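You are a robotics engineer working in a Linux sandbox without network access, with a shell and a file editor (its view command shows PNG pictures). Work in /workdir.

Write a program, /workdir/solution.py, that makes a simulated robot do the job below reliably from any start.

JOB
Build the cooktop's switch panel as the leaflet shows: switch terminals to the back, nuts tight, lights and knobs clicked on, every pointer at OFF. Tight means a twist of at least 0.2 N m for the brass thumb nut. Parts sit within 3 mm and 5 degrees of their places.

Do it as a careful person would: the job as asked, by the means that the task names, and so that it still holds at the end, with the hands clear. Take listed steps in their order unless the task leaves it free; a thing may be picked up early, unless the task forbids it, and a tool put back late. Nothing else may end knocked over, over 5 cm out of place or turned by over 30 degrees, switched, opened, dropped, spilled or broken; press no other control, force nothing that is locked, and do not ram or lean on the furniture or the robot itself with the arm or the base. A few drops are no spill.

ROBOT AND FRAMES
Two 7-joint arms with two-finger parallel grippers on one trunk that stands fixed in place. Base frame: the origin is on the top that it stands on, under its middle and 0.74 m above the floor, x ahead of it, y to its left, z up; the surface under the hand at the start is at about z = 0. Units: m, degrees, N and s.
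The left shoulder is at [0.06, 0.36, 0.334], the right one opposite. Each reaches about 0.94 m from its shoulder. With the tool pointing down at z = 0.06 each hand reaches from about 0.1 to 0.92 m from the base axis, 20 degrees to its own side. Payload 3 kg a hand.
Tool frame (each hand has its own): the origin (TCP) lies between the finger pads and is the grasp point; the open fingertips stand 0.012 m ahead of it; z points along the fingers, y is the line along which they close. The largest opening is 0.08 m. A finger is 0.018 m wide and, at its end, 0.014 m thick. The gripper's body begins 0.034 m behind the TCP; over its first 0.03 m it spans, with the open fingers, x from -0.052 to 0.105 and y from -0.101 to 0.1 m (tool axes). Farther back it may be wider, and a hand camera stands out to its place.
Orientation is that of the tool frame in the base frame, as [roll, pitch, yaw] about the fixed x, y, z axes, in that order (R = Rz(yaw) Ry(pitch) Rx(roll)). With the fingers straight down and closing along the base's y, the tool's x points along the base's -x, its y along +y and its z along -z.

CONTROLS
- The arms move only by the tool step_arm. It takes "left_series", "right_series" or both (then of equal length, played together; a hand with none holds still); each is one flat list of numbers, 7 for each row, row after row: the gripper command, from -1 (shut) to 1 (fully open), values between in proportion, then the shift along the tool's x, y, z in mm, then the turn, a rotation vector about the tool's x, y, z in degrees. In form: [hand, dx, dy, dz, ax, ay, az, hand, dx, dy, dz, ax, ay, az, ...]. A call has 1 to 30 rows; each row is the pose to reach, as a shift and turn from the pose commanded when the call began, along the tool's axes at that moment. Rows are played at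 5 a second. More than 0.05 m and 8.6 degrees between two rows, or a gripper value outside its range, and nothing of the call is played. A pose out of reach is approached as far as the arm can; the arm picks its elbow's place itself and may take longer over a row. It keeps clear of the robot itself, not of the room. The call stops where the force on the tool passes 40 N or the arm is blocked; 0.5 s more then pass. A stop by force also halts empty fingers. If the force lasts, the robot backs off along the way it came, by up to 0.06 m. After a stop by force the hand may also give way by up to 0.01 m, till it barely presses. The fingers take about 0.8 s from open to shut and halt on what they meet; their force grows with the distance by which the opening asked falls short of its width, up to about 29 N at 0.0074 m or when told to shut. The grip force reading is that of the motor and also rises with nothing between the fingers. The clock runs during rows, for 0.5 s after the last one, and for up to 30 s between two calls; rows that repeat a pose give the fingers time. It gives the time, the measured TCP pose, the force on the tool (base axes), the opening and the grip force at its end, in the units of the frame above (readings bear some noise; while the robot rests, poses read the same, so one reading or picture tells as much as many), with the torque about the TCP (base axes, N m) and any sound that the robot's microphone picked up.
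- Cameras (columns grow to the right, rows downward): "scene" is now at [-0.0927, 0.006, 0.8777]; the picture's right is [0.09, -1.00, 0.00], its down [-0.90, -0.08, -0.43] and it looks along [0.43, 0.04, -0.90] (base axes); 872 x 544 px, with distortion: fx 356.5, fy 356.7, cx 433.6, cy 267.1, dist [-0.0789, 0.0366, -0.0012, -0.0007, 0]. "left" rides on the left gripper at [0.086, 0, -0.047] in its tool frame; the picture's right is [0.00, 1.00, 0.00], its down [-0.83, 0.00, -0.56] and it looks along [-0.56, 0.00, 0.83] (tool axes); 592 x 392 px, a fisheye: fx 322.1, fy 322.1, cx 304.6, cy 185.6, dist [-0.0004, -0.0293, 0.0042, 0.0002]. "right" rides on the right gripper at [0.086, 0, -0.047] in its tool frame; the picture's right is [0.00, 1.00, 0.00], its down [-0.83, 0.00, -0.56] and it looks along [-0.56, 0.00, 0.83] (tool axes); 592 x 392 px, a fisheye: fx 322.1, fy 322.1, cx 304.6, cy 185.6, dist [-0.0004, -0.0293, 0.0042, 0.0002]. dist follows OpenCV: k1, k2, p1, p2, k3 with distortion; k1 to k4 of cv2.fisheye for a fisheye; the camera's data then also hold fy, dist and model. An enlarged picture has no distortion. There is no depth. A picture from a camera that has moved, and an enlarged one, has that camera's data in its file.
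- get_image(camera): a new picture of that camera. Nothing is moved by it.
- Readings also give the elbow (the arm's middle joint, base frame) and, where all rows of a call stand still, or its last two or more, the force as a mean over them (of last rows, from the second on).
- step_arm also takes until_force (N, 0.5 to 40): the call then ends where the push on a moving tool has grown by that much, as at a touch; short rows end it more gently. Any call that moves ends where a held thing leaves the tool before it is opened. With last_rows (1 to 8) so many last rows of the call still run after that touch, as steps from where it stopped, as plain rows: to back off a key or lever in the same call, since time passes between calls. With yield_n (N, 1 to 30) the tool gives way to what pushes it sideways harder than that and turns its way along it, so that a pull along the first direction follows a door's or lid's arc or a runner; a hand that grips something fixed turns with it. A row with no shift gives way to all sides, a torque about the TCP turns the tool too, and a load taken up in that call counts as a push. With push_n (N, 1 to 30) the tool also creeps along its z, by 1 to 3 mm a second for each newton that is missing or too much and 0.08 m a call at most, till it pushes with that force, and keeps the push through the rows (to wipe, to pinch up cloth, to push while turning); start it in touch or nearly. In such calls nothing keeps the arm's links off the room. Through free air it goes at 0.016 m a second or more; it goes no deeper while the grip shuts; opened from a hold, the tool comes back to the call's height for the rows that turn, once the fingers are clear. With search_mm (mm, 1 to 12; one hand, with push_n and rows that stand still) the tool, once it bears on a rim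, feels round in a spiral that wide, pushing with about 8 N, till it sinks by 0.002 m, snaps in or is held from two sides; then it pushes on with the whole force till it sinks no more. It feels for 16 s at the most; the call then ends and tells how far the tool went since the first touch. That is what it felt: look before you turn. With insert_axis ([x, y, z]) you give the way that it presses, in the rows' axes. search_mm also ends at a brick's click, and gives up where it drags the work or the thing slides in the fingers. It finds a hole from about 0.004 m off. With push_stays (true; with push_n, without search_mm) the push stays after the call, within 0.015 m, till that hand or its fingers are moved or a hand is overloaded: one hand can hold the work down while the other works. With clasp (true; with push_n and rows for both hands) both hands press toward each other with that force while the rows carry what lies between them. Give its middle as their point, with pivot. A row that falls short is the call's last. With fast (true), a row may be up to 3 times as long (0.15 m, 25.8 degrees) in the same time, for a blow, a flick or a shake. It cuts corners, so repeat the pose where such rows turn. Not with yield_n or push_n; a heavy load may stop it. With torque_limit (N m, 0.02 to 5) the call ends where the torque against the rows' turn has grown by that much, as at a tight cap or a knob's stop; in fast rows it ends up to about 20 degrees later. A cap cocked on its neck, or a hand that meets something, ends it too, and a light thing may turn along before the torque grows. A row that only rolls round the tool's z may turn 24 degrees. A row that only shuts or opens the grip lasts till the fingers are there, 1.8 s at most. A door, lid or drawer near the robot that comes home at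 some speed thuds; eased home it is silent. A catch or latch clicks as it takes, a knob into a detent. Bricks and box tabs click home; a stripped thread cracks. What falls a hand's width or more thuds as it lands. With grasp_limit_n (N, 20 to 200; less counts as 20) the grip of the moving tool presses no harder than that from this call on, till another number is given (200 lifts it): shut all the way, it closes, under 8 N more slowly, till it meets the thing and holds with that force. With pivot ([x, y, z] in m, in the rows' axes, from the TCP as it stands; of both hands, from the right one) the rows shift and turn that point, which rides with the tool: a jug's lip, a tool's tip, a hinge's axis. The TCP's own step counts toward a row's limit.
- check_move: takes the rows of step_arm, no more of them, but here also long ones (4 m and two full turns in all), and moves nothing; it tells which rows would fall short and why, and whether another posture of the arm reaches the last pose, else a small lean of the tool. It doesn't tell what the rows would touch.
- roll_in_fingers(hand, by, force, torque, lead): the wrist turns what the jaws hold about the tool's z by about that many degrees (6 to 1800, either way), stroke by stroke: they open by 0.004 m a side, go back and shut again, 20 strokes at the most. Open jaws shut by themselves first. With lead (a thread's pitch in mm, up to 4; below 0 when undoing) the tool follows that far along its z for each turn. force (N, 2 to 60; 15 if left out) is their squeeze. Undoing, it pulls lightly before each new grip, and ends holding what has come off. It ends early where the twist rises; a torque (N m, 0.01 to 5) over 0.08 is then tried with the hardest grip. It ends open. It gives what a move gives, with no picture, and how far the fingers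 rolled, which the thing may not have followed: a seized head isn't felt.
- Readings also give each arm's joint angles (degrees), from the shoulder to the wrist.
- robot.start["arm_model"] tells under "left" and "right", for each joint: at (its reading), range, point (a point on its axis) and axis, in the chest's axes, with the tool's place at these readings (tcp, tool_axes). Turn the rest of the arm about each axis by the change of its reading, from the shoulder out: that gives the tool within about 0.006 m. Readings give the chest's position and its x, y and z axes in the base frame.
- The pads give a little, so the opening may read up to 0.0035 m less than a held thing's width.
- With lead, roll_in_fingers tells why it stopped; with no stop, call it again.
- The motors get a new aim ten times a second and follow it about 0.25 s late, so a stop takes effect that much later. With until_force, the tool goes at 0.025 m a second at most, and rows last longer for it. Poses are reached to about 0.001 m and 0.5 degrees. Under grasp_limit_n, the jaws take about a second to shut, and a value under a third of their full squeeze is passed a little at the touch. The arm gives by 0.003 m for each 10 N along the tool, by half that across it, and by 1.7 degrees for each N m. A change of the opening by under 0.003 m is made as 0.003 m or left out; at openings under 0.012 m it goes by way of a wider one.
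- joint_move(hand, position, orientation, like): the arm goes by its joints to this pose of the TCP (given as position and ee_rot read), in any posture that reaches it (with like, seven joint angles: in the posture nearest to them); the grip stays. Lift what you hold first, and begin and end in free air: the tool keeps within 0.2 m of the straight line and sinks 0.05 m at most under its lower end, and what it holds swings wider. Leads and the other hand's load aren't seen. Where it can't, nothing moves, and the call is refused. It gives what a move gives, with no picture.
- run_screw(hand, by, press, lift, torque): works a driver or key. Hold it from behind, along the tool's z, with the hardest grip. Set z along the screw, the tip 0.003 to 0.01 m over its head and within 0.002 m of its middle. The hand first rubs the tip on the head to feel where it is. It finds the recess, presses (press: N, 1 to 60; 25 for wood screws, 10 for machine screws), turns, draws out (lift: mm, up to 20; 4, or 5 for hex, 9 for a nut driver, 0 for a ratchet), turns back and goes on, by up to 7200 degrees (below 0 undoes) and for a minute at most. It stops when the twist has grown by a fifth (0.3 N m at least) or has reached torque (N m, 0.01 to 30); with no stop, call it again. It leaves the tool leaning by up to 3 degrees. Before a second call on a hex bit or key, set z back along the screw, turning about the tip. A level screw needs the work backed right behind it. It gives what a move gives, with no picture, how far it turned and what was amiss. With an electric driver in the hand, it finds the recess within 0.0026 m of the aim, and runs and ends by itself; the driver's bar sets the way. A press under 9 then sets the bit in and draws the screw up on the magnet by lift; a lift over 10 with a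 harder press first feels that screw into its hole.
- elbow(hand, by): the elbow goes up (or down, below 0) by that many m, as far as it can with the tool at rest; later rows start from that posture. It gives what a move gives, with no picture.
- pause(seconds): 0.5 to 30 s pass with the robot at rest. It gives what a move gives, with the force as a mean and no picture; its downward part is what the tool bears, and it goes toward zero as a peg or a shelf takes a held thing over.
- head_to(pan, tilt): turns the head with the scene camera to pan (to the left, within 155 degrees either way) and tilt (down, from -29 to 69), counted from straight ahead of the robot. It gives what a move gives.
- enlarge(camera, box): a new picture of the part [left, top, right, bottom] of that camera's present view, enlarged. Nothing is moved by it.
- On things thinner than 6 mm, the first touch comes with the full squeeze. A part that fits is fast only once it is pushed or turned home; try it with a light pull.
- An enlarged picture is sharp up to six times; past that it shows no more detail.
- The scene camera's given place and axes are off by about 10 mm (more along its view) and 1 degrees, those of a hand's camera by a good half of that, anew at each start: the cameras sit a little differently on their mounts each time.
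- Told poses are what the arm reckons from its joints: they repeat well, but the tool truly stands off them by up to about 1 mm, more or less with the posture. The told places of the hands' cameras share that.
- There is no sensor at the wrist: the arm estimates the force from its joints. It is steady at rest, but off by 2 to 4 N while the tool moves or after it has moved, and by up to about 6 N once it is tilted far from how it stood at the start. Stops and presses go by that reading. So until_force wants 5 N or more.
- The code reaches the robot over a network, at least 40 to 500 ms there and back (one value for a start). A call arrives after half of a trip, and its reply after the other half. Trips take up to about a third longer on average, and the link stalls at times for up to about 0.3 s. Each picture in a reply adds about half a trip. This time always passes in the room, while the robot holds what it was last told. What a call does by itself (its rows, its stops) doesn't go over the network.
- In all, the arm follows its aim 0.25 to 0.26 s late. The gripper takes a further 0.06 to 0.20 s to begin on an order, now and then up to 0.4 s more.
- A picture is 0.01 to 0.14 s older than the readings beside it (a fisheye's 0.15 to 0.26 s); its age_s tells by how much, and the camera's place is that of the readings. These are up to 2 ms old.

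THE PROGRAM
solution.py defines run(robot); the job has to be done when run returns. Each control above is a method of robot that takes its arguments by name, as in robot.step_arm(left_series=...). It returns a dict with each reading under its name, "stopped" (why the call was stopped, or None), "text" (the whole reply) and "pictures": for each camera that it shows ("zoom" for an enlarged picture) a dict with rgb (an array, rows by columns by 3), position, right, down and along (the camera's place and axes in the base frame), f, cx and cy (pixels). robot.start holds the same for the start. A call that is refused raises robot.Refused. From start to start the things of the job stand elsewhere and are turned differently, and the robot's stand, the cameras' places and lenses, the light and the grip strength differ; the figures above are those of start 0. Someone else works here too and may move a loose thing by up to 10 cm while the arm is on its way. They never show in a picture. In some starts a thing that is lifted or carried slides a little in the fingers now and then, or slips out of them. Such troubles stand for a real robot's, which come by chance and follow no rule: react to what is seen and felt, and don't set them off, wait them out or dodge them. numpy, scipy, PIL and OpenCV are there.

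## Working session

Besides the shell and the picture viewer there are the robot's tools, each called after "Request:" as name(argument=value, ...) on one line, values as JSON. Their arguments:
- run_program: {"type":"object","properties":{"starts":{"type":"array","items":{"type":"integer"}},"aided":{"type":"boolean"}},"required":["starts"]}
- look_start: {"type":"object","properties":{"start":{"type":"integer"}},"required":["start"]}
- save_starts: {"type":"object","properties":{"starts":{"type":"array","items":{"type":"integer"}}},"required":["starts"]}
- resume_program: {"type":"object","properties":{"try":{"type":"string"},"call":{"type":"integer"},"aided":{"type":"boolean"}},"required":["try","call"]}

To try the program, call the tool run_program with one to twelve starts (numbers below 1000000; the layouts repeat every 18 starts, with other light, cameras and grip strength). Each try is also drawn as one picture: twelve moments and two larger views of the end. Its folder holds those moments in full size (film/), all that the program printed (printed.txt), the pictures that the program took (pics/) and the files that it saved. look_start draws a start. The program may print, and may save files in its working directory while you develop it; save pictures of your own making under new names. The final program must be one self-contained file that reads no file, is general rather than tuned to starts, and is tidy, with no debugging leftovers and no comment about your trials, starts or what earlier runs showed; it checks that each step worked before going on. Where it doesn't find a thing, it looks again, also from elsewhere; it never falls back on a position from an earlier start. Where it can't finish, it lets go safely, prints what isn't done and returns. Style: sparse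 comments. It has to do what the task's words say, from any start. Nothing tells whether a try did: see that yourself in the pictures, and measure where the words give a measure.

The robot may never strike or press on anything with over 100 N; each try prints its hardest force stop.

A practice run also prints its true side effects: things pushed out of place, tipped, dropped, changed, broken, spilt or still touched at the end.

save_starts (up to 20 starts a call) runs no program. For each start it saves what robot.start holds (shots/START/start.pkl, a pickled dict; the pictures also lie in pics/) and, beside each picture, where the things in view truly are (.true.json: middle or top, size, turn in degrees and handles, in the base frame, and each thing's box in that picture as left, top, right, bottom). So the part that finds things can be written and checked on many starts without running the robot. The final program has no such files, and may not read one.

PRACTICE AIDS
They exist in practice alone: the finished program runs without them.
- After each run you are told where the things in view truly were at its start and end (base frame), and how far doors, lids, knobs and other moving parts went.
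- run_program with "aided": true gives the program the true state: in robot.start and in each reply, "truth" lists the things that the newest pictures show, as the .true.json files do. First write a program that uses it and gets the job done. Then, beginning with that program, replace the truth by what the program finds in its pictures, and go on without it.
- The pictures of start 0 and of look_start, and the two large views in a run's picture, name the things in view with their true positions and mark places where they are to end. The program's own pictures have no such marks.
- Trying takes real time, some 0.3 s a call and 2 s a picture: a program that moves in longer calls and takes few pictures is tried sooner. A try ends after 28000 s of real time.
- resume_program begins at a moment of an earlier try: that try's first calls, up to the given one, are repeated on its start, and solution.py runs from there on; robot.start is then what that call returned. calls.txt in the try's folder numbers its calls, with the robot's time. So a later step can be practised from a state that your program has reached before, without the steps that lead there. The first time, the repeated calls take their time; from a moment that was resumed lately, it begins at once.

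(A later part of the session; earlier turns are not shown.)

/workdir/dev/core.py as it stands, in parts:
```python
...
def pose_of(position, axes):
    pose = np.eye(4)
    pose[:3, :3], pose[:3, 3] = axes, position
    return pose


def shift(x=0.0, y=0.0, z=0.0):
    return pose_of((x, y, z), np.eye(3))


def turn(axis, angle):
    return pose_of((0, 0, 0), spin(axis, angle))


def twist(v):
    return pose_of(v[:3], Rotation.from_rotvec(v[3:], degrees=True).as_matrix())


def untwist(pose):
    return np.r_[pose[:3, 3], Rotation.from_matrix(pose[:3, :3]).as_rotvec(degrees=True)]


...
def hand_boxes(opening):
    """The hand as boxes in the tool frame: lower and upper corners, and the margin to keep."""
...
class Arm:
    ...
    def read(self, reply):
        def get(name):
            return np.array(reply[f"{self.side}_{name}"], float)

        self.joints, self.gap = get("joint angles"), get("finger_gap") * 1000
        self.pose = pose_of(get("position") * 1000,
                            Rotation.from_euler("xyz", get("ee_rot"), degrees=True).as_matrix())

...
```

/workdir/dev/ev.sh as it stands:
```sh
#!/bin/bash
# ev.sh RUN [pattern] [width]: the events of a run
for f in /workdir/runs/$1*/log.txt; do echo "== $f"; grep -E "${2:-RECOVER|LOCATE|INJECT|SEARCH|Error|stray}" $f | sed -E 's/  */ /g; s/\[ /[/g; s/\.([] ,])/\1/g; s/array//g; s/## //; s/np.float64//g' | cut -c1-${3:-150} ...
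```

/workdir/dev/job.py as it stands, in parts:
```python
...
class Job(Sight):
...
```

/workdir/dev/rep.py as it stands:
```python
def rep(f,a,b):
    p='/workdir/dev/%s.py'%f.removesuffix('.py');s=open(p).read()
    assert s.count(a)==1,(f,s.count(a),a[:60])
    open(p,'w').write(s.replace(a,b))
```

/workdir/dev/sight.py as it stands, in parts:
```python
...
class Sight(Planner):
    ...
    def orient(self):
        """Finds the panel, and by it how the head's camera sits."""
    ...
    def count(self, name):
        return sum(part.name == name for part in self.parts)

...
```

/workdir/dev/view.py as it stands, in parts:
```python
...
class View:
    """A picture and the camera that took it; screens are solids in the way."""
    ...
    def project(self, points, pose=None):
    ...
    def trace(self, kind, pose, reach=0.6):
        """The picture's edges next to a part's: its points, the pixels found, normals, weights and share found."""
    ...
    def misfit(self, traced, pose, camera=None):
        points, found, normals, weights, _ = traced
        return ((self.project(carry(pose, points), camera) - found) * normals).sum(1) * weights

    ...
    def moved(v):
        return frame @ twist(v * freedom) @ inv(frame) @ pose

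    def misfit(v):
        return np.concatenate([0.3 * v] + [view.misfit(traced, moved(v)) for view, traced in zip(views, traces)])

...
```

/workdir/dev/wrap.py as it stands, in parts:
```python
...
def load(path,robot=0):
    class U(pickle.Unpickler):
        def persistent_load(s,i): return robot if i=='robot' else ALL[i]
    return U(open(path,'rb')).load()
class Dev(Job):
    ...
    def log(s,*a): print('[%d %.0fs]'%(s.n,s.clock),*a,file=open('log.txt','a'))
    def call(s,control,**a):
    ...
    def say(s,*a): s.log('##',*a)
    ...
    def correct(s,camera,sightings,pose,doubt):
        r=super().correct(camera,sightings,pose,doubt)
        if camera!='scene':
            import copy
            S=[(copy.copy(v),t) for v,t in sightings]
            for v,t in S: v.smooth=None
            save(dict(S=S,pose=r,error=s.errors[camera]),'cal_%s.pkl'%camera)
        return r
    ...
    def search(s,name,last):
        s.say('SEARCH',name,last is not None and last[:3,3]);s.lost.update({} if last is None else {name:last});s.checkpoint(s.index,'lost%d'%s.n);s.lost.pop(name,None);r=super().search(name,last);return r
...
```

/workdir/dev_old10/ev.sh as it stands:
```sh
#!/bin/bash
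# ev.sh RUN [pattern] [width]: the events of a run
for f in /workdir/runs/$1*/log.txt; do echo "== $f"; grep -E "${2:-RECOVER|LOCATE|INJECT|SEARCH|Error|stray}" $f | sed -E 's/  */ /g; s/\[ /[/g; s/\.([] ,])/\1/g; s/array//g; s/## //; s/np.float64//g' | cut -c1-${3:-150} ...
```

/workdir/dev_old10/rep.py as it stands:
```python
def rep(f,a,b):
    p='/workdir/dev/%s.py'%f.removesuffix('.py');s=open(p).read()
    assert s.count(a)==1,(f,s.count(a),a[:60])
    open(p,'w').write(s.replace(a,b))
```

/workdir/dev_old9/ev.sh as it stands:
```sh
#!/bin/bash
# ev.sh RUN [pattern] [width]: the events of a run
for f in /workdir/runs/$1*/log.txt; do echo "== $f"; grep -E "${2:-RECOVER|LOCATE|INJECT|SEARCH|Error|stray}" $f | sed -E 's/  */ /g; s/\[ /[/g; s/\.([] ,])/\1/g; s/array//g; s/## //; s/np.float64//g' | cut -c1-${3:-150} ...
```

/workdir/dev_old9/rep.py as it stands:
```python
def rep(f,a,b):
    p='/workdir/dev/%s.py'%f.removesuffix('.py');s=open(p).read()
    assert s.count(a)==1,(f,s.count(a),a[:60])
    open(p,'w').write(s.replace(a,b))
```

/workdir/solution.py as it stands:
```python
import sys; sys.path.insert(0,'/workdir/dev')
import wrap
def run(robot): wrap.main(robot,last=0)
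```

```bash
cd /workdir; grep -h "## CAL" runs/0[3-6]*/log.txt | awk '{print $NF}' | tr -d ']' | sort -n | uniq -c | awk '{printf "%s(%s) ",$2,$1}'; echo; ls runs/057_start34/pics | head -50 | grep json | tr '\n' ' '; cat runs/057_start34/pics/012_zoom.json | head -c 700; head -30 runs/057_start34/log.txt | cut -c1-130
```

```text
-0.34(1) -0.25(1) -0.22(1) -0.21(3) -0.19(1) -0.18(1) -0.16(1) -0.15(3) -0.13(4) -0.11(3) -0.09(2) -0.08(3) -0.07(2) -0.06(1) -0.05(3) -0.04(4) -0.03(2) -0.02(4) -0.01(6) (7) 0.01(1) 0.02(3) 0.03(1) 0.04(3) 0.06(1) 0.07(1) 0.08(3) 0.09(2) 0.12(2) 0.17(1) 0.18(2) 0.21(1) 0.22(1) 0.24(1) 0.31(1) 0.32(1) 0.58(1) 
000_left.json 000_right.json 000_scene.json 005_scene.json 006_zoom.json 007_zoom.json 008_zoom.json 009_zoom.json 010_zoom.json 011_zoom.json 012_zoom.json 016_right.json 017_zoom.json 019_zoom.json 021_zoom.json 024_zoom.json 026_zoom.json 028_zoom.json 031_zoom.json 033_zoom.json 042_left.json 043_zoom.json 045_zoom.json 047_zoom.json 050_zoom.json {"position": [-0.0896, -0.0124, 0.881], "right": [-0.1745, -0.9847, 0.0], "down": [-0.8694, 0.154, -0.4695], "along": [0.4623, -0.0819, -0.8829], "f": 983.7, "cx": 97.4, "cy": 115.1, "age_s": 0.047}[1 2s] joint_move l  [200.7 384.5 544.7] gap 80.0 F [-2.   0.5  1.6] Tz -0.05  J[-10. -62.   0. 132.   0. 120.   0.]
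[2 5s] joint_move r  [ 200.9 -385.1  545.2] gap 80.0 F [ 1.4 -1.1 -0.4] Tz -0.1  J[-10. -62.  -0. 132.  -0. 120.   0.]
[3 6s] head_to {'pan': -10, 'tilt': 62}
[4 6s] get_image {'camera': 'scene'}
[5 6s] enlarge {'camera': 'scene', 'box': [285, 229, 486, 361]}
[6 6s] enlarge {'camera': 'scene', 'box': [287, 152, 478, 321]}
[7 6s] enlarge {'camera': 'scene', 'box': [286, 243, 511, 466]}
[8 6s] enlarge {'camera': 'scene', 'box': [148, 167, 344, 342]}
[9 6s] enlarge {'camera': 'scene', 'box': [122, 261, 354, 494]}
[10 6s] enlarge {'camera': 'scene', 'box': [424, 137, 630, 296]}
[11 6s] enlarge {'camera': 'scene', 'box': [443, 222, 686, 433]}
[12 10s] joint_move l  [197.6 876.7 518.4] gap 80.0 F [-2.2 -0.3 -0.6] Tz -0.03  J[-74. -12.  -0. 108.   0.  72.  -0.]
[13 13s] joint_move r  [359.1   8.6 280.7] gap 80.0 F [ 1.2 -1.  -0.7] Tz 0.11  J[ 38.  -9.  10. 137.  15.  52.  84.]
[14 13s] get_image {'camera': 'right'}
[15 13s] enlarge {'camera': 'right', 'box': [71, 0, 559, 313]}
[16 16s] joint_move r  [333.1  96.7 201.8] gap 80.0 F [ 1.2 -1.9 -1.4] Tz -0.01  J[ 59.  10.  -2. 125.  11.  51.  49.]
[17 16s] enlarge {'camera': 'right', 'box': [100, 10, 374, 197]}
[18 18s] joint_move r  [313.5  -8.  122.9] gap 80.0 F [ 1.4 -0.2 -2.3] Tz -0.01  J[ 54.   8.  -0. 143.   2.  39.   7.]
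[19 18s] enlarge {'camera': 'right', 'box': [156, 0, 531, 354]}
[20 20s] joint_move r  [302.9  70.6 202. ] gap 80.0 F [ 0.6 -0.1 -0.6] Tz -0.06  J[ 56.   6.   6. 130.  -7.  53. -23.]
[21 20s] enlarge {'camera': 'right', 'box': [204, 0, 406, 230]}
[22 22s] joint_move r  [289.2 108.4 123.9] gap 80.0 F [-0.5  1.2 -1.9] Tz 0.13  J[ 61.  17.   4. 130. -17.  38. -56.]
[23 22s] enlarge {'camera': 'right', 'box': [146, 0, 570, 282]}
[24 24s] joint_move r  [270.7 -22.2 202.1] gap 80.0 F [ 0.5 -0.6 -2. ] Tz -0.04  J[  56.  -15.    4.  158.  -14.   32. -108.]
[25 24s] enlarge {'camera': 'right', 'box': [101, 8, 377, 194]}
[26 27s] joint_move r  [289.7  22.4 123.7] gap 80.0 F [ 0.3  1.7 -1. ] Tz 0.13  J[  58.    5.    0.  154.  -12.   12. -156.]
[27 27s] enlarge {'camera': 'right', 'box': [89, 0, 505, 323]}
[28 30s] joint_move r  [302.8  61.5 202. ] gap 80.0 F [ 1.4 -0.5 -1.3] Tz -0.05  J[ -36.   23.   92.  143.  -32.   33. -189.]
[29 30s] enlarge {'camera': 'right', 'box': [207, 36, 408, 279]}
[29 30s] ## CAL right [-3.04  0.05  2.78 -0.3   0.57 -0.21] [302.98  36.06   0.     0.     0.     0.58]
```

```bash
cd /workdir; cat > dev/t_cal.py <<'E'
import sys;sys.path.insert(0,'/workdir/dev')
from wrap import *
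import json,re
MOUNT=pose_of((86,0,-47),np.array([[0,1,0],[-.83,0,-.56],[-.56,0,.83]]).T)
def pic(f):
    d=json.load(open(f));d['rgb']=cv2.imread(f[:-5]+'.png')[...,::-1];return d
def views(run,side):
    F=sorted(glob.glob('/workdir/runs/%s/pics/*.json'%run),key=lambda f:int(os.path.basename(f).split('_')[0]));F=[f for f in F if 'true' not in f and '/000_' not in f]
    L=open('/workdir/runs/%s/log.txt'%run).read().split('## CAL '+side)[0].split("get_image {'camera': '%s'}"%side)[1]
    n=L.count("enlarge {'camera': '%s'"%side);i=next(i for i,f in enumerate(F) if f.endswith(side+'.json'))
    return [View(pic(f)) for f in F[i+1:i+1+n]]
def sightings(run,side):
    st=load('/workdir/runs/%s/state_00.pkl'%run)
    if side not in st['panels']: return None
    e,P,S=st['errors'][side],st['panels'][side],[]
    for v in views(run,side):
        v.pose=v.told@twist(e);tool=v.told@inv(st['mounts'][side]);v.screens=[box(*zip(l,h)).moved(tool) for l,h,_ in zip(*hand_boxes(80))][:6]
        seen,su=fit([v],PANEL,P,(1.5,1.5,1.5,1,1,1))
        if su>.45: S.append((v,v.trace(PANEL,seen)))
    return S,e,P
if __name__=='__main__':
    S,e,P=sightings(*sys.argv[1:3]);j=Job.__new__(Job);j.errors={'c':e}
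    P2=j.correct('c',S,P,[6,6,6,.6,.6,.6,99,99,99]);print(untwist(P),untwist(P2),j.errors['c'])
    for i,(v,t) in enumerate(S):
        cam=v.told@twist(e);m=v.misfit(t,P,cam)
        x=least_squares(lambda x:v.misfit(t,P@shift(*x[:2])@turn('z',x[2]),cam),np.zeros(3)).x
        j.errors={'c':e};print(len(m),'%.2f %.2f'%(t[4],m.std()),x,untwist(j.correct('c',S[:i]+S[i+1:],P,[6,6,6,.6,.6,.6,99,99,99]))[[0,1,5]])
E
python dev/t_cal.py 057_start34 right
```

```text
[302.98  36.06   0.     0.     0.     0.58] [302.98  36.06   0.     0.     0.     0.58] [-3.03  0.07  2.79 -0.3   0.56 -0.21]
975 0.84 0.48 [-1.38 -0.69  0.01] [303.02  36.08   0.64]
442 0.99 0.49 [-0.06  0.95  0.02] [303.01  35.87   0.5 ]
553 0.89 0.59 [-0.05 -0.01  0.43] [302.82  36.06   0.31]
315 1.00 0.34 [ 0.07  0.16 -0.27] [302.92  36.02   0.63]
678 0.86 0.55 [ 0.26 -1.01 -0.09] [302.98  36.17   0.69]
444 0.94 0.43 [-0.49 -0.39 -0.17] [303.17  36.14   0.83]
546 0.90 0.52 [ 0.75  0.15 -0.01] [302.8   35.98   0.4 ]
388 1.00 0.38 [-0.3  -0.17 -0.09] [303.14  36.13   0.36]
```

```bash
cd /workdir; cat > dev/x_settle.py <<'E'
from wrap import *
class X(Dev):
    def look(s,arm,point,radii,screens=()):
        v=super().look(arm,point,radii,screens)
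        if arm:
            p=arm.pose;s.call('pause',seconds=1);q=arm.pose;arm.pose=p
            w=super().look(arm,point,radii,screens);arm.pose=q
            a,b=(cv2.cvtColor(x.smooth,cv2.COLOR_RGB2GRAY) for x in(v,w))
            d,_=cv2.phaseCorrelate(a,b,cv2.createHanningWindow(a.shape[::-1],cv2.CV_32F)) if a.shape==b.shape else ((9,9),0)
            k=norm(v.told[:3,3]-point)/v.focus[0]
            s.say('SETTLE img mm',np.array(d)*k,'told',(v.project(point[None],w.told)-v.project(point[None],v.told))[0]*k,'arm',untwist(inv(p)@q))
        return v
def main(robot):
    j=X(robot);j.orient()
E
printf "import sys; sys.path.insert(0,'/workdir/dev')\nimport x_settle\ndef run(robot): x_settle.main(robot)\n" > solution.py
```

```text
(no output)
```

Request:
run_program(starts=[34], aided=true)

```text
start 34: the program ran to its end; ended at 93 s after 82 calls; force stops 0; side effects: none; picture: runs/063_start34/film.png
truly, at the start (base frame, m): brown burner switch middle [0.225, 0.268, 0.026], turned 24.0 degrees; white burner switch middle [0.262, 0.367, 0.026], turned 30.0 degrees; brown burner switch middle [0.363, 0.289, 0.026], turned -81.0 degrees; white burner switch middle [0.389, 0.401, 0.026], turned -68.0 degrees; dial plate middle [0.421, 0.023, 0.018], turned -91.0 degrees; dial ring middle [0.156, 0.045, 0.005], turned 20.0 degrees; dial ring middle [0.11, -0.027, 0.005], turned 41.0 degrees; dial ring middle [0.377, -0.486, 0.005], turned 103.0 degrees; dial ring middle [0.302, -0.271, 0.005], turned -40.0 degrees; brass thumb nut middle [0.249, -0.466, 0.008], turned -70.0 degrees; brass thumb nut middle [0.316, -0.363, 0.008], turned -150.0 degrees; red pilot light middle [0.467, 0.31, 0.018], turned 95.0 degrees; orange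 pilot light middle [0.524, 0.177, 0.007], turned -154.0 degrees; burner knob middle [0.502, -0.102, 0.012], turned -52.0 degrees; burner knob middle [0.402, -0.218, 0.012], turned -132.0 degrees; burner knob middle [0.471, -0.211, 0.012], turned 47.0 degrees
truly, at the end (base frame, m): brown burner switch middle [0.225, 0.268, 0.026], turned 24.0 degrees; white burner switch middle [0.262, 0.367, 0.026], turned 30.0 degrees; brown burner switch middle [0.363, 0.289, 0.026], turned -81.0 degrees; white burner switch middle [0.389, 0.401, 0.026], turned -68.0 degrees; dial plate middle [0.421, 0.023, 0.018], turned -91.0 degrees; dial ring middle [0.156, 0.045, 0.005], turned 20.0 degrees; dial ring middle [0.11, -0.027, 0.005], turned 41.0 degrees; dial ring middle [0.377, -0.486, 0.005], turned 103.0 degrees; dial ring middle [0.302, -0.271, 0.005], turned -40.0 degrees; brass thumb nut middle [0.249, -0.466, 0.008], turned -70.0 degrees; brass thumb nut middle [0.316, -0.363, 0.008], turned -150.0 degrees; red pilot light middle [0.467, 0.31, 0.018], turned 95.0 degrees; orange pilot light middle [0.524, 0.177, 0.007], turned -154.0 degrees; burner knob middle [0.502, -0.102, 0.012], turned -52.0 degrees; burner knob middle [0.402, -0.218, 0.012], turned -132.0 degrees; burner knob middle [0.471, -0.211, 0.012], turned 47.0 degrees
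```

```bash
cd /workdir; grep "SETTLE\|CAL" runs/063_start34/log.txt | sed -E 's/  */ /g; s/\[ /[/g' | cut -c1-130
```

```text
[17 15s] ## SETTLE img mm [-0.13 -0.16] told [-0.05 -0.1 ] arm [-0.3 -0.07 -0.36 -0.1 0.1 -0. ]
[21 19s] ## SETTLE img mm [-0.76 -0.3 ] told [-0.1 0.23] arm [-0.05 -0.1 -0.31 -0.13 -0. 0.2 ]
[25 23s] ## SETTLE img mm [-0.04 -0.25] told [0.12 -0.03] arm [-0.19 0.07 -0.14 0.07 -0. 0.2 ]
[29 27s] ## SETTLE img mm [-0.24 -0.48] told [0.04 0.07] arm [0.05 -0.1 0.31 -0.05 -0. 0.3 ]
[33 31s] ## SETTLE img mm [-0.33 -0.45] told [-0.08 -0.03] arm [0.17 0. -0.17 -0.03 -0.1 0.2 ]
[37 35s] ## SETTLE img mm [-0.82 -0.08] told [-0.16 0.14] arm [-0.02 -0.2 0.1 -0.12 0. 0.1 ]
[41 39s] ## SETTLE img mm [0.18 0.01] told [0.15 -0.05] arm [-0.03 -0.07 -0.21 -0.03 0.1 0.2 ]
[45 44s] ## SETTLE img mm [0.42 -0.13] told [-0.19 0.06] arm [-0.27 -0.1 0.36 -0. -0. -0. ]
[45 44s] ## CAL right [-2.73 -0.86 2.51 -0.51 0.46 0.33] [302.66 35.64 0. 0. 0. -0.07]
[54 59s] ## SETTLE img mm [0. -0.03] told [-0.09 -0.06] arm [-0.16 0.57 0.07 0.2 0. 0. ]
[58 63s] ## SETTLE img mm [-0.58 0.44] told [-0.17 0.38] arm [0.08 -0.2 0.12 -0.15 0.1 0.29]
[62 67s] ## SETTLE img mm [-0.74 0.13] told [-0.07 -0.16] arm [0.1 0.21 -0.18 -0.02 -0. 0.1 ]
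[66 71s] ## SETTLE img mm [-0.05 0.36] told [0.03 0.26] arm [0.43 0.1 -0.13 -0.03 -0. 0.2 ]
[70 81s] ## SETTLE img mm [0.18 0.22] told [0.01 0.16] arm [0.14 -0. 0.02 -0.08 0. -0.1 ]
[74 85s] ## SETTLE img mm [-0.04 0.48] told [-0.12 0.14] arm [0.1 -0. 0.02 0. 0. -0. ]
[78 89s] ## SETTLE img mm [0.1 -0.02] told [-0.01 -0.03] arm [-0.3 -0.21 -0.36 0.07 -0. 0.2 ]
[82 93s] ## SETTLE img mm [0.23 1.15] told [-0.05 0.35] arm [-0.05 0.2 0.3 -0.03 0.1 0.2 ]
[82 93s] ## CAL left [0.09 -2.6 -9.08 -0.62 -0.12 0.57] [303. 34.48 0. 0. 0. -0.28]
```

```bash
cd /workdir; python - <<'E'
import sys;sys.path.insert(0,'/workdir/dev')
from rep import rep
rep('sight','''        camera = arm.side if arm else "scene"
        lens =''','''        camera = arm.side if arm else "scene"
        if arm:
            self.call("pause", seconds=0.5)  # pictures lag behind an arm that is still settling
        lens =''')
rep('wrap','''        else: s.log(control,o)''','''        elif control!='pause': s.log(control,o)''')
E
dev/ev.sh "057_start[34][0356]" "RECOVER|force on the tool passed" 200; dev/ev.sh "057_start44" "RECOVER|force on the tool passed" 200
```

```text
== /workdir/runs/057_start30/log.txt
[408 780s] RECOVER the red light lies otherwise than thought
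[689 1239s] RECOVER None
== /workdir/runs/057_start33/log.txt
[61 124s] RECOVER the white switch is not where it was
[452 936s] RECOVER the fingers did not get hold of the red light
[457 948s] RECOVER the red light is not where it was
[509 1033s] RECOVER the orange light lies otherwise than thought
[533 1070s] step_arm r {'until_force': 18} [320 -530 67.1] gap 0.0 F [-0.9 0.5 3.3] Tz 0.03 stopped in row 7 (right hand): the force on the tool passed its limit at 40 N (the readings are from after t
[774 1402s] RECOVER None
== /workdir/runs/057_start35/log.txt
[60 111s] RECOVER the fingers did not get hold of the red light
[65 119s] RECOVER the red light is not where it was
[68 130s] RECOVER the orange light lies otherwise than thought
[158 282s] RECOVER the white switch is not where it was
[466 919s] RECOVER the red light lies otherwise than thought
[494 965s] step_arm l {'until_force': 18} [320.3 151.1 67.4] gap 0.0 F [-0.7 0.4 -1.4] Tz -0.35 stopped in row 8 (left hand): the force on the tool passed its limit at 51 N (the readings are from afte
[531 1020s] RECOVER the ring is not where it was
[541 1046s] RECOVER the ring is not where it was
[637 1230s] RECOVER the ring is not where it was
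[783 1482s] RECOVER None
== /workdir/runs/057_start46/log.txt
[147 301s] RECOVER the white switch lies otherwise than thought
[432 968s] RECOVER the red light lies otherwise than thought
[488 1072s] RECOVER the orange light lies otherwise than thought
[783 1607s] RECOVER None
== /workdir/runs/057_start44/log.txt
[486 1049s] RECOVER the orange light lies otherwise than thought
[555 1181s] step_arm r {'push_n': 8, 'search_mm': 4, 'insert_axis': [-6.162975822039155e-33, -1.2246467991473532e-16, 1.0000000000000002]} [301.7 -233 56.6] gap 40.0 F [-0.4 -1.6 5.3] Tz 0.43 stopped 
[555 1181s] TEXT ["right joints allow a turn about the tool's z of: [170.0, -170.0]", 'the right tool went since the first touch: [-0.0014, -0.001, -0.0025]', 'stops so far: 1, the hardest at 48 N', '
[813 1651s] RECOVER None
```

```bash
cd /workdir; f(){ sed -n "/^\[$2 /,/^\[$3 /p" runs/$1/log.txt | grep -v "enlarge\|CHECKPOINT\|joint_move\|pause" | sed -E 's/  */ /g; s/\[ /[/g; s/array//g; s/## //' | cut -c1-${4:-170}; }; f 057_start33 441 470; echo; f 057_start35 51 75; echo; f 057_start35 527 545 200
```

```text
[441 918s] step_arm r [302.6 -615.7 106.1] gap 79.9 F [-1.7 2. 0. ] Tz -0.03 
[442 918s] SEATED nut 0.85 [0.09 0.47 0. 0. 0. 0. ] true-est [0.2 -1.1 -0.2] yaw -56.2
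[443 920s] PICK red light right [440.69 -126.43] cost 7 ('staging', ([260.65, -64.07]), 'tilt 0')
[446 927s] NOTE | red light [443. -126. 0.] -179 sc0.73 true-est [1.3 0.2 0.5] yaw -90.3 | holder [462. -185. 0.] -180 sc0.66 | orange light [508. -215. 0.] 5 sc0.65 
[448 930s] step_arm r [433.3 -126.4 102.9] gap 41.0 F [-0.9 -0.9 -1.5] Tz 0.03 
[449 931s] step_arm r [435.3 -126.3 44.1] gap 41.0 F [-1.3 0.8 -0.4] Tz 0.07 
[450 933s] step_arm r {'until_force': 10} [435.3 -126.4 14. ] gap 41.0 F [-1.4 2. -0.7] Tz -0.1 
[451 934s] step_arm r [435.2 -126.3 14.1] gap 0.0 F [-0.8 1.1 -0.8] Tz -0.07 
[452 936s] step_arm r [435.2 -126.3 14. ] gap 40.8 F [-1. 1.2 -0.8] Tz -0.06 
[452 936s] RECOVER the fingers did not get hold of the red light
[453 937s] step_arm r [435.1 -126.6 102.8] gap 40.8 F [-1.3 1.3 -1. ] Tz -0.24 
[453 937s] PICK red light right [442.72 -126. ] cost 15 ('staging', ([260.65, -64.07]), 'tilt 0')
[456 948s] step_arm r [435.3 -126.4 102.8] gap 79.9 F [-0.1 -1.4 -0.4] Tz -0.15 
[457 948s] NOTE | red light [489. -60. 0.] 162 sc0.94 | holder [462. -185. 0.] 0 sc0.76 | orange light [508. -215. 0.] 5 sc0.56 
[457 948s] RECOVER the red light is not where it was
[457 948s] PICK red light right [488.82 -60.11] cost 63 
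[461 953s] NOTE | red light [490. -59. 0.] 165 sc0.74 true-est [0.3 -0.6 0.5] yaw -2.5
[463 955s] step_arm r [490.6 -61.1 102.6] gap 28.8 F [-3.6 -0.4 -3.6] Tz -0.25 
[464 956s] step_arm r [491.9 -59.8 45.7] gap 28.8 F [-2.4 0. -1.3] Tz -0.23 
[465 958s] step_arm r {'until_force': 10} [491.8 -59.6 16.7] gap 28.8 F [-3.2 0.9 -2.2] Tz -0.17 
[466 959s] step_arm r [491.8 -59.5 16.6] gap 11.8 F [-2.8 0.8 -2.6] Tz -0.32 
[467 959s] GRASPED red light 0.64 [1.2 0.2 -0.4 2.5] true-est [1.2 0.2 0.5] yaw -2.7
[468 961s] step_arm r [491.7 -59.4 27.7] gap 11.8 F [-2.1 1. -3.2] Tz -0.23 
[469 961s] LINE [[492, -60, 28], [402, -94, 32], [396, -193, 41], [390, -292, 53], [384, -391, 52], [329, -398, 87]]
[470 968s] step_arm r [371.7 -393.7 65.5] gap 11.5 F [0.7 0.6 -1.9] Tz -0.01 

[51 71s] CAL left [-3.27 -1.25 -1.23 0.12 -0.07 -0.1 ] [303.3 85.43 0. 0. 0. 0.02]
[51 71s] NOTE | red light [362. 353. 0.] 10 sc0.81 | ring [351. -169. 0.] 0 sc0.71 | knob [436. -159. 0.] 21 sc0.56 | knob [508. -121. 0.] -146 sc0.54 | plate [410. 65. 1
[51 71s] NOTE | red light [362. 353. 0.] 10 sc0.85 | ring [130. 1. 0.] 0 sc0.79 | ring [351. -169. 0.] 0 sc0.73 | ring [204. -25. 0.] 0 sc0.66 | brown switch [186. 234. 0
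[51 71s] NOTE | red light [362. 353. 0.] 10 sc0.85 | orange light [426. 293. 0.] -170 sc0.49 | white switch [385. 438. 0.] 80 sc0.47 | white switch [305. 426. 0.] -4 sc0.
[51 71s] NOTE | red light [362. 353. 0.] 10 sc0.85 | white switch [385. 437. 0.] 80 sc0.61 | white switch [304. 426. 0.] -4 sc0.54 | brown switch [186. 234. 0.] -87 sc0.5
[51 71s] NOTE | nut [303. -287. 0.] 0 sc0.96 | ring [466. -362. 0.] 0 sc0.82 | knob [385. -261. 0.] 148 sc0.72 | ring [351. -169. 0.] 0 sc0.73 | knob [465. -251. 0.] 136 
[51 71s] NOTE | nut [181. -189. 0.] 0 sc0.96 | nut [303. -287. 0.] 0 sc0.96 | ring [351. -169. 0.] 0 sc0.73 | knob [385. -261. 0.] 148 sc0.72 
[51 71s] PICK red light left [362.24 353.28] cost 19 ('staging', ([503.51, 484.52]), 'tilt 0')
[54 100s] NOTE | red light [364. 362. 0.] 9 sc0.79 true-est [-0.6 -0.3 0.5] yaw -86.1 | white switch [387. 447. 0.] 81 sc0.67 | orange light [427. 304. 0.] -144 sc0.64 | 
[56 105s] step_arm l [369. 354.4 103. ] gap 40.9 F [1.3 -0.9 -0.8] Tz -0.04 
[57 106s] step_arm l [370.1 363.1 43.8] gap 40.9 F [0.2 0.2 -0.8] Tz 0.17 
[58 108s] step_arm l {'until_force': 10} [370.8 363.7 13.5] gap 40.9 F [1.2 1.6 -0.8] Tz 0.19 
[59 109s] step_arm l [370.7 363.6 13.5] gap 0.0 F [1.6 2.1 -0.3] Tz 0.11 
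[60 111s] step_arm l [370.7 363.7 13.5] gap 41.4 F [1.6 2. -0.3] Tz 0.1 
[60 111s] RECOVER the fingers did not get hold of the red light
[61 112s] step_arm l [370.1 363.2 102.6] gap 41.4 F [0.9 -0.3 -0.8] Tz -0.18 
[61 112s] PICK red light left [363.7 362.19] cost 18 ('staging', ([503.51, 484.52]), 'tilt 0')
[64 119s] step_arm l [370.3 363.3 103. ] gap 80.0 F [0.6 -0.2 -1. ] Tz -0.11 
[65 119s] NOTE | red light [393. 274. 0.] -157 sc0.85 | white switch [387. 447. 0.] 81 sc0.68 | orange light [427. 304. 0.] -146 sc0.68 | white switch [305. 435. 0.] -2 s
[65 119s] RECOVER the red light is not where it was
[65 119s] PICK orange light left [427.33 303.64] cost 15 ('staging', ([503.51, 484.52]), 'tilt 0')
[68 130s] NOTE | red light [393. 275. 0.] -158 sc0.75 | orange light [429. 300. 0.] -166 sc0.74 true-est [0.1 -0.7 0.5] yaw -91.7 | holder [463. 365. 0.] -0 sc0.63 
[68 130s] RECOVER the orange light lies otherwise than thought
[68 130s] PICK orange light left [428.7 300.33] cost 12 ('staging', ([503.51, 484.52]), 'tilt 0')
[71 139s] NOTE | red light [393. 274. 0.] -160 sc0.84 | orange light [429. 300. 0.] -167 sc0.76 true-est [0.3 -0.6 0.5] yaw -90.9 | holder [463. 365. 0.] 180 sc0.50 
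[73 143s] step_arm l [428.6 300.2 102.8] gap 29.2 F [0.6 0.1 -0.7] Tz -0.12 
[74 144s] step_arm l [428.4 300. 44.4] gap 29.2 F [1.3 0.7 -1. ] Tz -0.09 
[75 146s] step_arm l {'until_force': 10} [428.7 300.3 14.6] gap 29.2 F [0.3 0.6 -0.9] Tz 0.09 

[527 1014s] SEATED orange light 0.58 [0.87 -0.09 0. 0. 0. 0. ] true-est [-0.3 -0.4 0. ] yaw 57.0
[528 1016s] PICK ring left [351.19 -168.98] cost 7 
[531 1020s] NOTE | knob [439. -159. 0.] 19 sc0.57 
[531 1020s] RECOVER the ring is not where it was
[531 1020s] SEARCH ring [351.19 -168.98 0. ]
[538 1035s] LOCATE ring [351. -169. 2.] 3 0.99 (([353., -170., 0.]), 'tilt 1') 6s []
[538 1035s] NOTE | ring [353. -170. 0.] 0 sc0.80 true-est [-0.9 -1. 0.8] yaw -104.0
[538 1035s] PICK ring left [204.28 -24.53] cost 9 
[541 1046s] NOTE | ring [126. 3. 0.] 0 sc0.46 
[541 1046s] RECOVER the ring is not where it was
[541 1046s] SEARCH ring [204.28 -24.53 0. ]
```

```bash
cd /workdir; python - <<'E'
import glob,re
for f in sorted(glob.glob('runs/0[3-6]*/log.txt')):
    L=open(f).read().split('\n')
    for i,l in enumerate(L):
        if 'PICK' in l and 'light' in l and 'staging' in l:
            for k in range(i+1,min(i+16,len(L)-1)):
                if 'RECOVER' in L[k] or 'PICK' in L[k]: break
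                if "until_force': 10" in L[k]:
                    g=lambda s:re.search(r'gap ([\d.]+)',s)[1] if 'gap' in s else '?'
                    print(f[5:-8],'stray'*('stray' in l),g(L[k]),g(L[k+1]),end=' | ');break
E
grep -n "^53[01] \|^54[01] " runs/057_start35/calls.txt; ls runs/057_start35/pics | grep -E "^(5[2-9][0-9]|6[0-9][0-9])_zoom.png" | head -30 | tr '\n' ' '; cat dev/mont.py
```

```text
032_start1  29.3 11.4 | 032_start1  29.3 11.7 | 032_start1  29.5 11.4 | 032_start6  29.2 11.4 | 032_start6  29.3 11.4 | 032_start6  40.0 23.5 | 032_start6  29.0 11.5 | 037_start0  40.6 23.7 | 037_start0 stray 28.9 0.0 | 037_start0 stray 29.4 0.0 | 037_start1  29.5 11.4 | 037_start1 stray 21.3 0.0 | 038_start12  41.0 23.7 | 038_start12  41.0 23.8 | 039_start0  40.8 23.9 | 039_start0  41.1 24.2 | 039_start8  41.1 23.7 | 039_start8  41.1 24.1 | 041_start3  40.9 23.4 | 041_start8  40.3 24.1 | 044_start23  28.8 11.3 | 047_start13  28.7 11.6 | 047_start13  41.0 23.9 | 047_start5  41.0 23.8 | 047_start5  41.0 23.9 | 051_start2  41.0 23.8 | 051_start4  28.8 11.4 | 051_start5  40.7 23.8 | 051_start5  40.9 23.9 | 052_start21  41.0 23.6 | 052_start21 stray 28.9 11.6 | 052_start24  41.0 23.8 | 052_start24  40.9 23.9 | 052_start25  40.9 23.9 | 052_start27  29.0 11.2 | 052_start28  41.0 23.5 | 057_start30  41.0 23.8 | 057_start33  41.0 0.0 | 057_start33  41.0 23.8 | 057_start35  40.9 0.0 | 057_start35  29.2 11.3 | 057_start35  29.4 11.3 | 057_start44  40.9 23.9 | 057_start46  41.0 23.8 | 057_start46  40.8 11.6 | 530:530 1019.9 s check_move
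531:531 1020.1 s enlarge
540:540 1045.7 s check_move
541:541 1045.9 s enlarge
521_zoom.png 527_zoom.png 533_zoom.png 539_zoom.png 553_zoom.png 558_zoom.png 564_zoom.png 570_zoom.png 583_zoom.png 588_zoom.png 591_zoom.png 593_zoom.png 595_zoom.png 598_zoom.png 601_zoom.png 603_zoom.png 605_zoom.png 612_zoom.png 618_zoom.png 623_zoom.png 629_zoom.png 633_zoom.png 639_zoom.png 643_zoom.png 650_zoom.png 654_zoom.png 660_zoom.png 664_zoom.png 670_zoom.png 676_zoom.png import sys,cv2,numpy as np,glob,os
def mont(files,cols,size,out='/workdir/pics/t.png'):
    ims=[]
    for f in files:
        im=cv2.imread(f) if isinstance(f,str) else f
        s=size/max(im.shape[:2]);im=cv2.resize(im,None,fx=s,fy=s,interpolation=cv2.INTER_AREA)
        if isinstance(f,str): cv2.putText(im,os.path.basename(f)[:-4],(4,16),0,.55,(0,255,0),1)
        ims.append(im)
    H=max(i.shape[0] for i in ims)
    ims=[cv2.copyMakeBorder(i,0,H-i.shape[0],0,size-i.shape[1],0) for i in ims]
    while len(ims)%cols: ims.append(np.zeros_like(ims[0]))
    cv2.imwrite(out,np.vstack([np.hstack(ims[i:i+cols]) for i in range(0,len(ims),cols)]))
if __name__=='__main__':
    d=glob.glob('/workdir/runs/%s*'%sys.argv[1])[0]
    fs=[]
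    for n in sys.argv[4:]: fs+=sorted(glob.glob(d+'/'+n+'.png'))
    mont(fs,int(sys.argv[2]),int(sys.argv[3]))
```

```bash
cd /workdir; ls; ls dev; grep -n "LYING_LIGHT" -A12 dev/parts.py | head -80; grep -n "def holds" -A30 dev/parts.py
```

```text
best_051.py
best_056.py
dev
dev_old10
dev_old4
dev_old9
pics
runs
shots
solution.py
start0
__pycache__
ba0.py
ba1.py
body.py
build.py
cal0.npy
cal0.pkl
core.py
dev.sh
ev.sh
ex.py
geo.py
job.py
kin.py
last.sh
lg.py
lib0.py
m.py
mech.py
mont.py
ov.py
panels.pkl
parts.py
plan.py
rep.py
scenecal.pkl
show.py
sight.py
states
t_cal.py
t_core.py
t_draw.py
t_find.py
t_guard.py
t_guard2.py
t_guard3.py
t_map.py
t_plan.py
t_scenecal.py
tl.py
tri.py
tru.py
view.py
wrap.py
x_drag.py
x_guard.py
x_settle.py
186:LYING_LIGHT = Kind(
187-    "light", [solid.moved(LYING) for solid in LIGHT.solids],
188-    [("lamp", 1, area((-3.5, 3.5), (-4, 4), 8, 3)), ("grey", 0.7, area((8, 17), (-2, 2), 7, 3)),
189-     ("bench", 1, around((-9, 23), (-10, 10), 4))],
190-    holds((0, 0, 6.5), 13, True, [180], [46]) + holds((0, 0, 6.3), 13, False, BOTH_WAYS, LEANS)
191-    + holds((7, 0, 5.6), 25, False, (60, 90, 120, 240, 270, 300), LEANS)
192-    + holds((0, 0, 6.3), 16, False, (-25, 25, 155, 205), LEANS, cost=25), True, LYING)
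193-PANEL = Kind(
194-    "panel",
195-    [box((-36, 36), (-175, 175), (13, 14.5))] + [box((-17, 17), (y - 17, y + 17), (15.3, 15.3)) for y in SEATS]
196-    + [box((-50, 50), (-194.5, 194.5), (10, 11.5))]
197-    + [solid for y in POSTS for solid in (drum(8.4, (14.5, 41.7), 0, y), drum(3, (41.7, 56.5), 0, y))],
198-    [("brown", 1, area((-12, 12), (87, 111), 15, 8)), ("brown", 1, area((-12, 12), (-45, -21), 15, 8)),
108:def holds(point, width, fits, yaws, leans=(0,), offsets=(0,), cost=0):
109-    return [Grasp(pinch, width, fits, lean, offset, room, cost)
110-            for pinch in (shift(*point) @ turn("z", yaw) for yaw in yaws)
111-            for lean, offset, room in itertools.product(leans, offsets, (16, 7))]
112-
113-
114-def touches(height, play):
115-    """Places where the shut fingers, or one finger of the open hand, press their rubber on a flat top."""
116-    offsets, asides = sorted({0, -play, play}), sorted({0, -47, 47, -47 - play, 47 + play})
117-    return [Grasp(turn("z", yaw) @ shift(0, aside, height - 2 + abs(spin("y", lean)[2]) @ (3.5, 0, 3.6)),
118-                  80 * bool(aside), True, lean, offset, 0, abs(aside))
119-            for yaw, lean, offset, aside in itertools.product(FINE_YAW, (*LEANS[:-1], 42), offsets, asides)]
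120-
121-
122-class Kind:
123-    """A sort of part as it rests, with its frame under its middle.
124-
125-    looks: patches of (colour, weight, points) by which it is found; the first is the most striking.
126-    body: the frame by which it is mounted.
127-    """
128-
129-    def __init__(self, name, solids, looks=(), grasps=(), symmetric=False, body=np.eye(4)):
130-        self.name, self.solids, self.looks, self.symmetric, self.body = name, solids, looks, symmetric, body
131-        self.grasps = sorted(grasps, key=lambda grasp: grasp.cost)
132-        self.cloud = np.vstack([solid.cloud() for solid in solids if solid.top > solid.low])
133-        low, high = self.cloud.min(0), self.cloud.max(0)
134-        self.middle, self.half, self.height = (low + high)[:2] / 2, (high - low)[:2] / 2, high[2]
135-        self.centre = (low + high) / 2
136-
137-    def unrest(self, pose):
138-        """How far a pose is tipped from the way that the part rests on the bench."""
```

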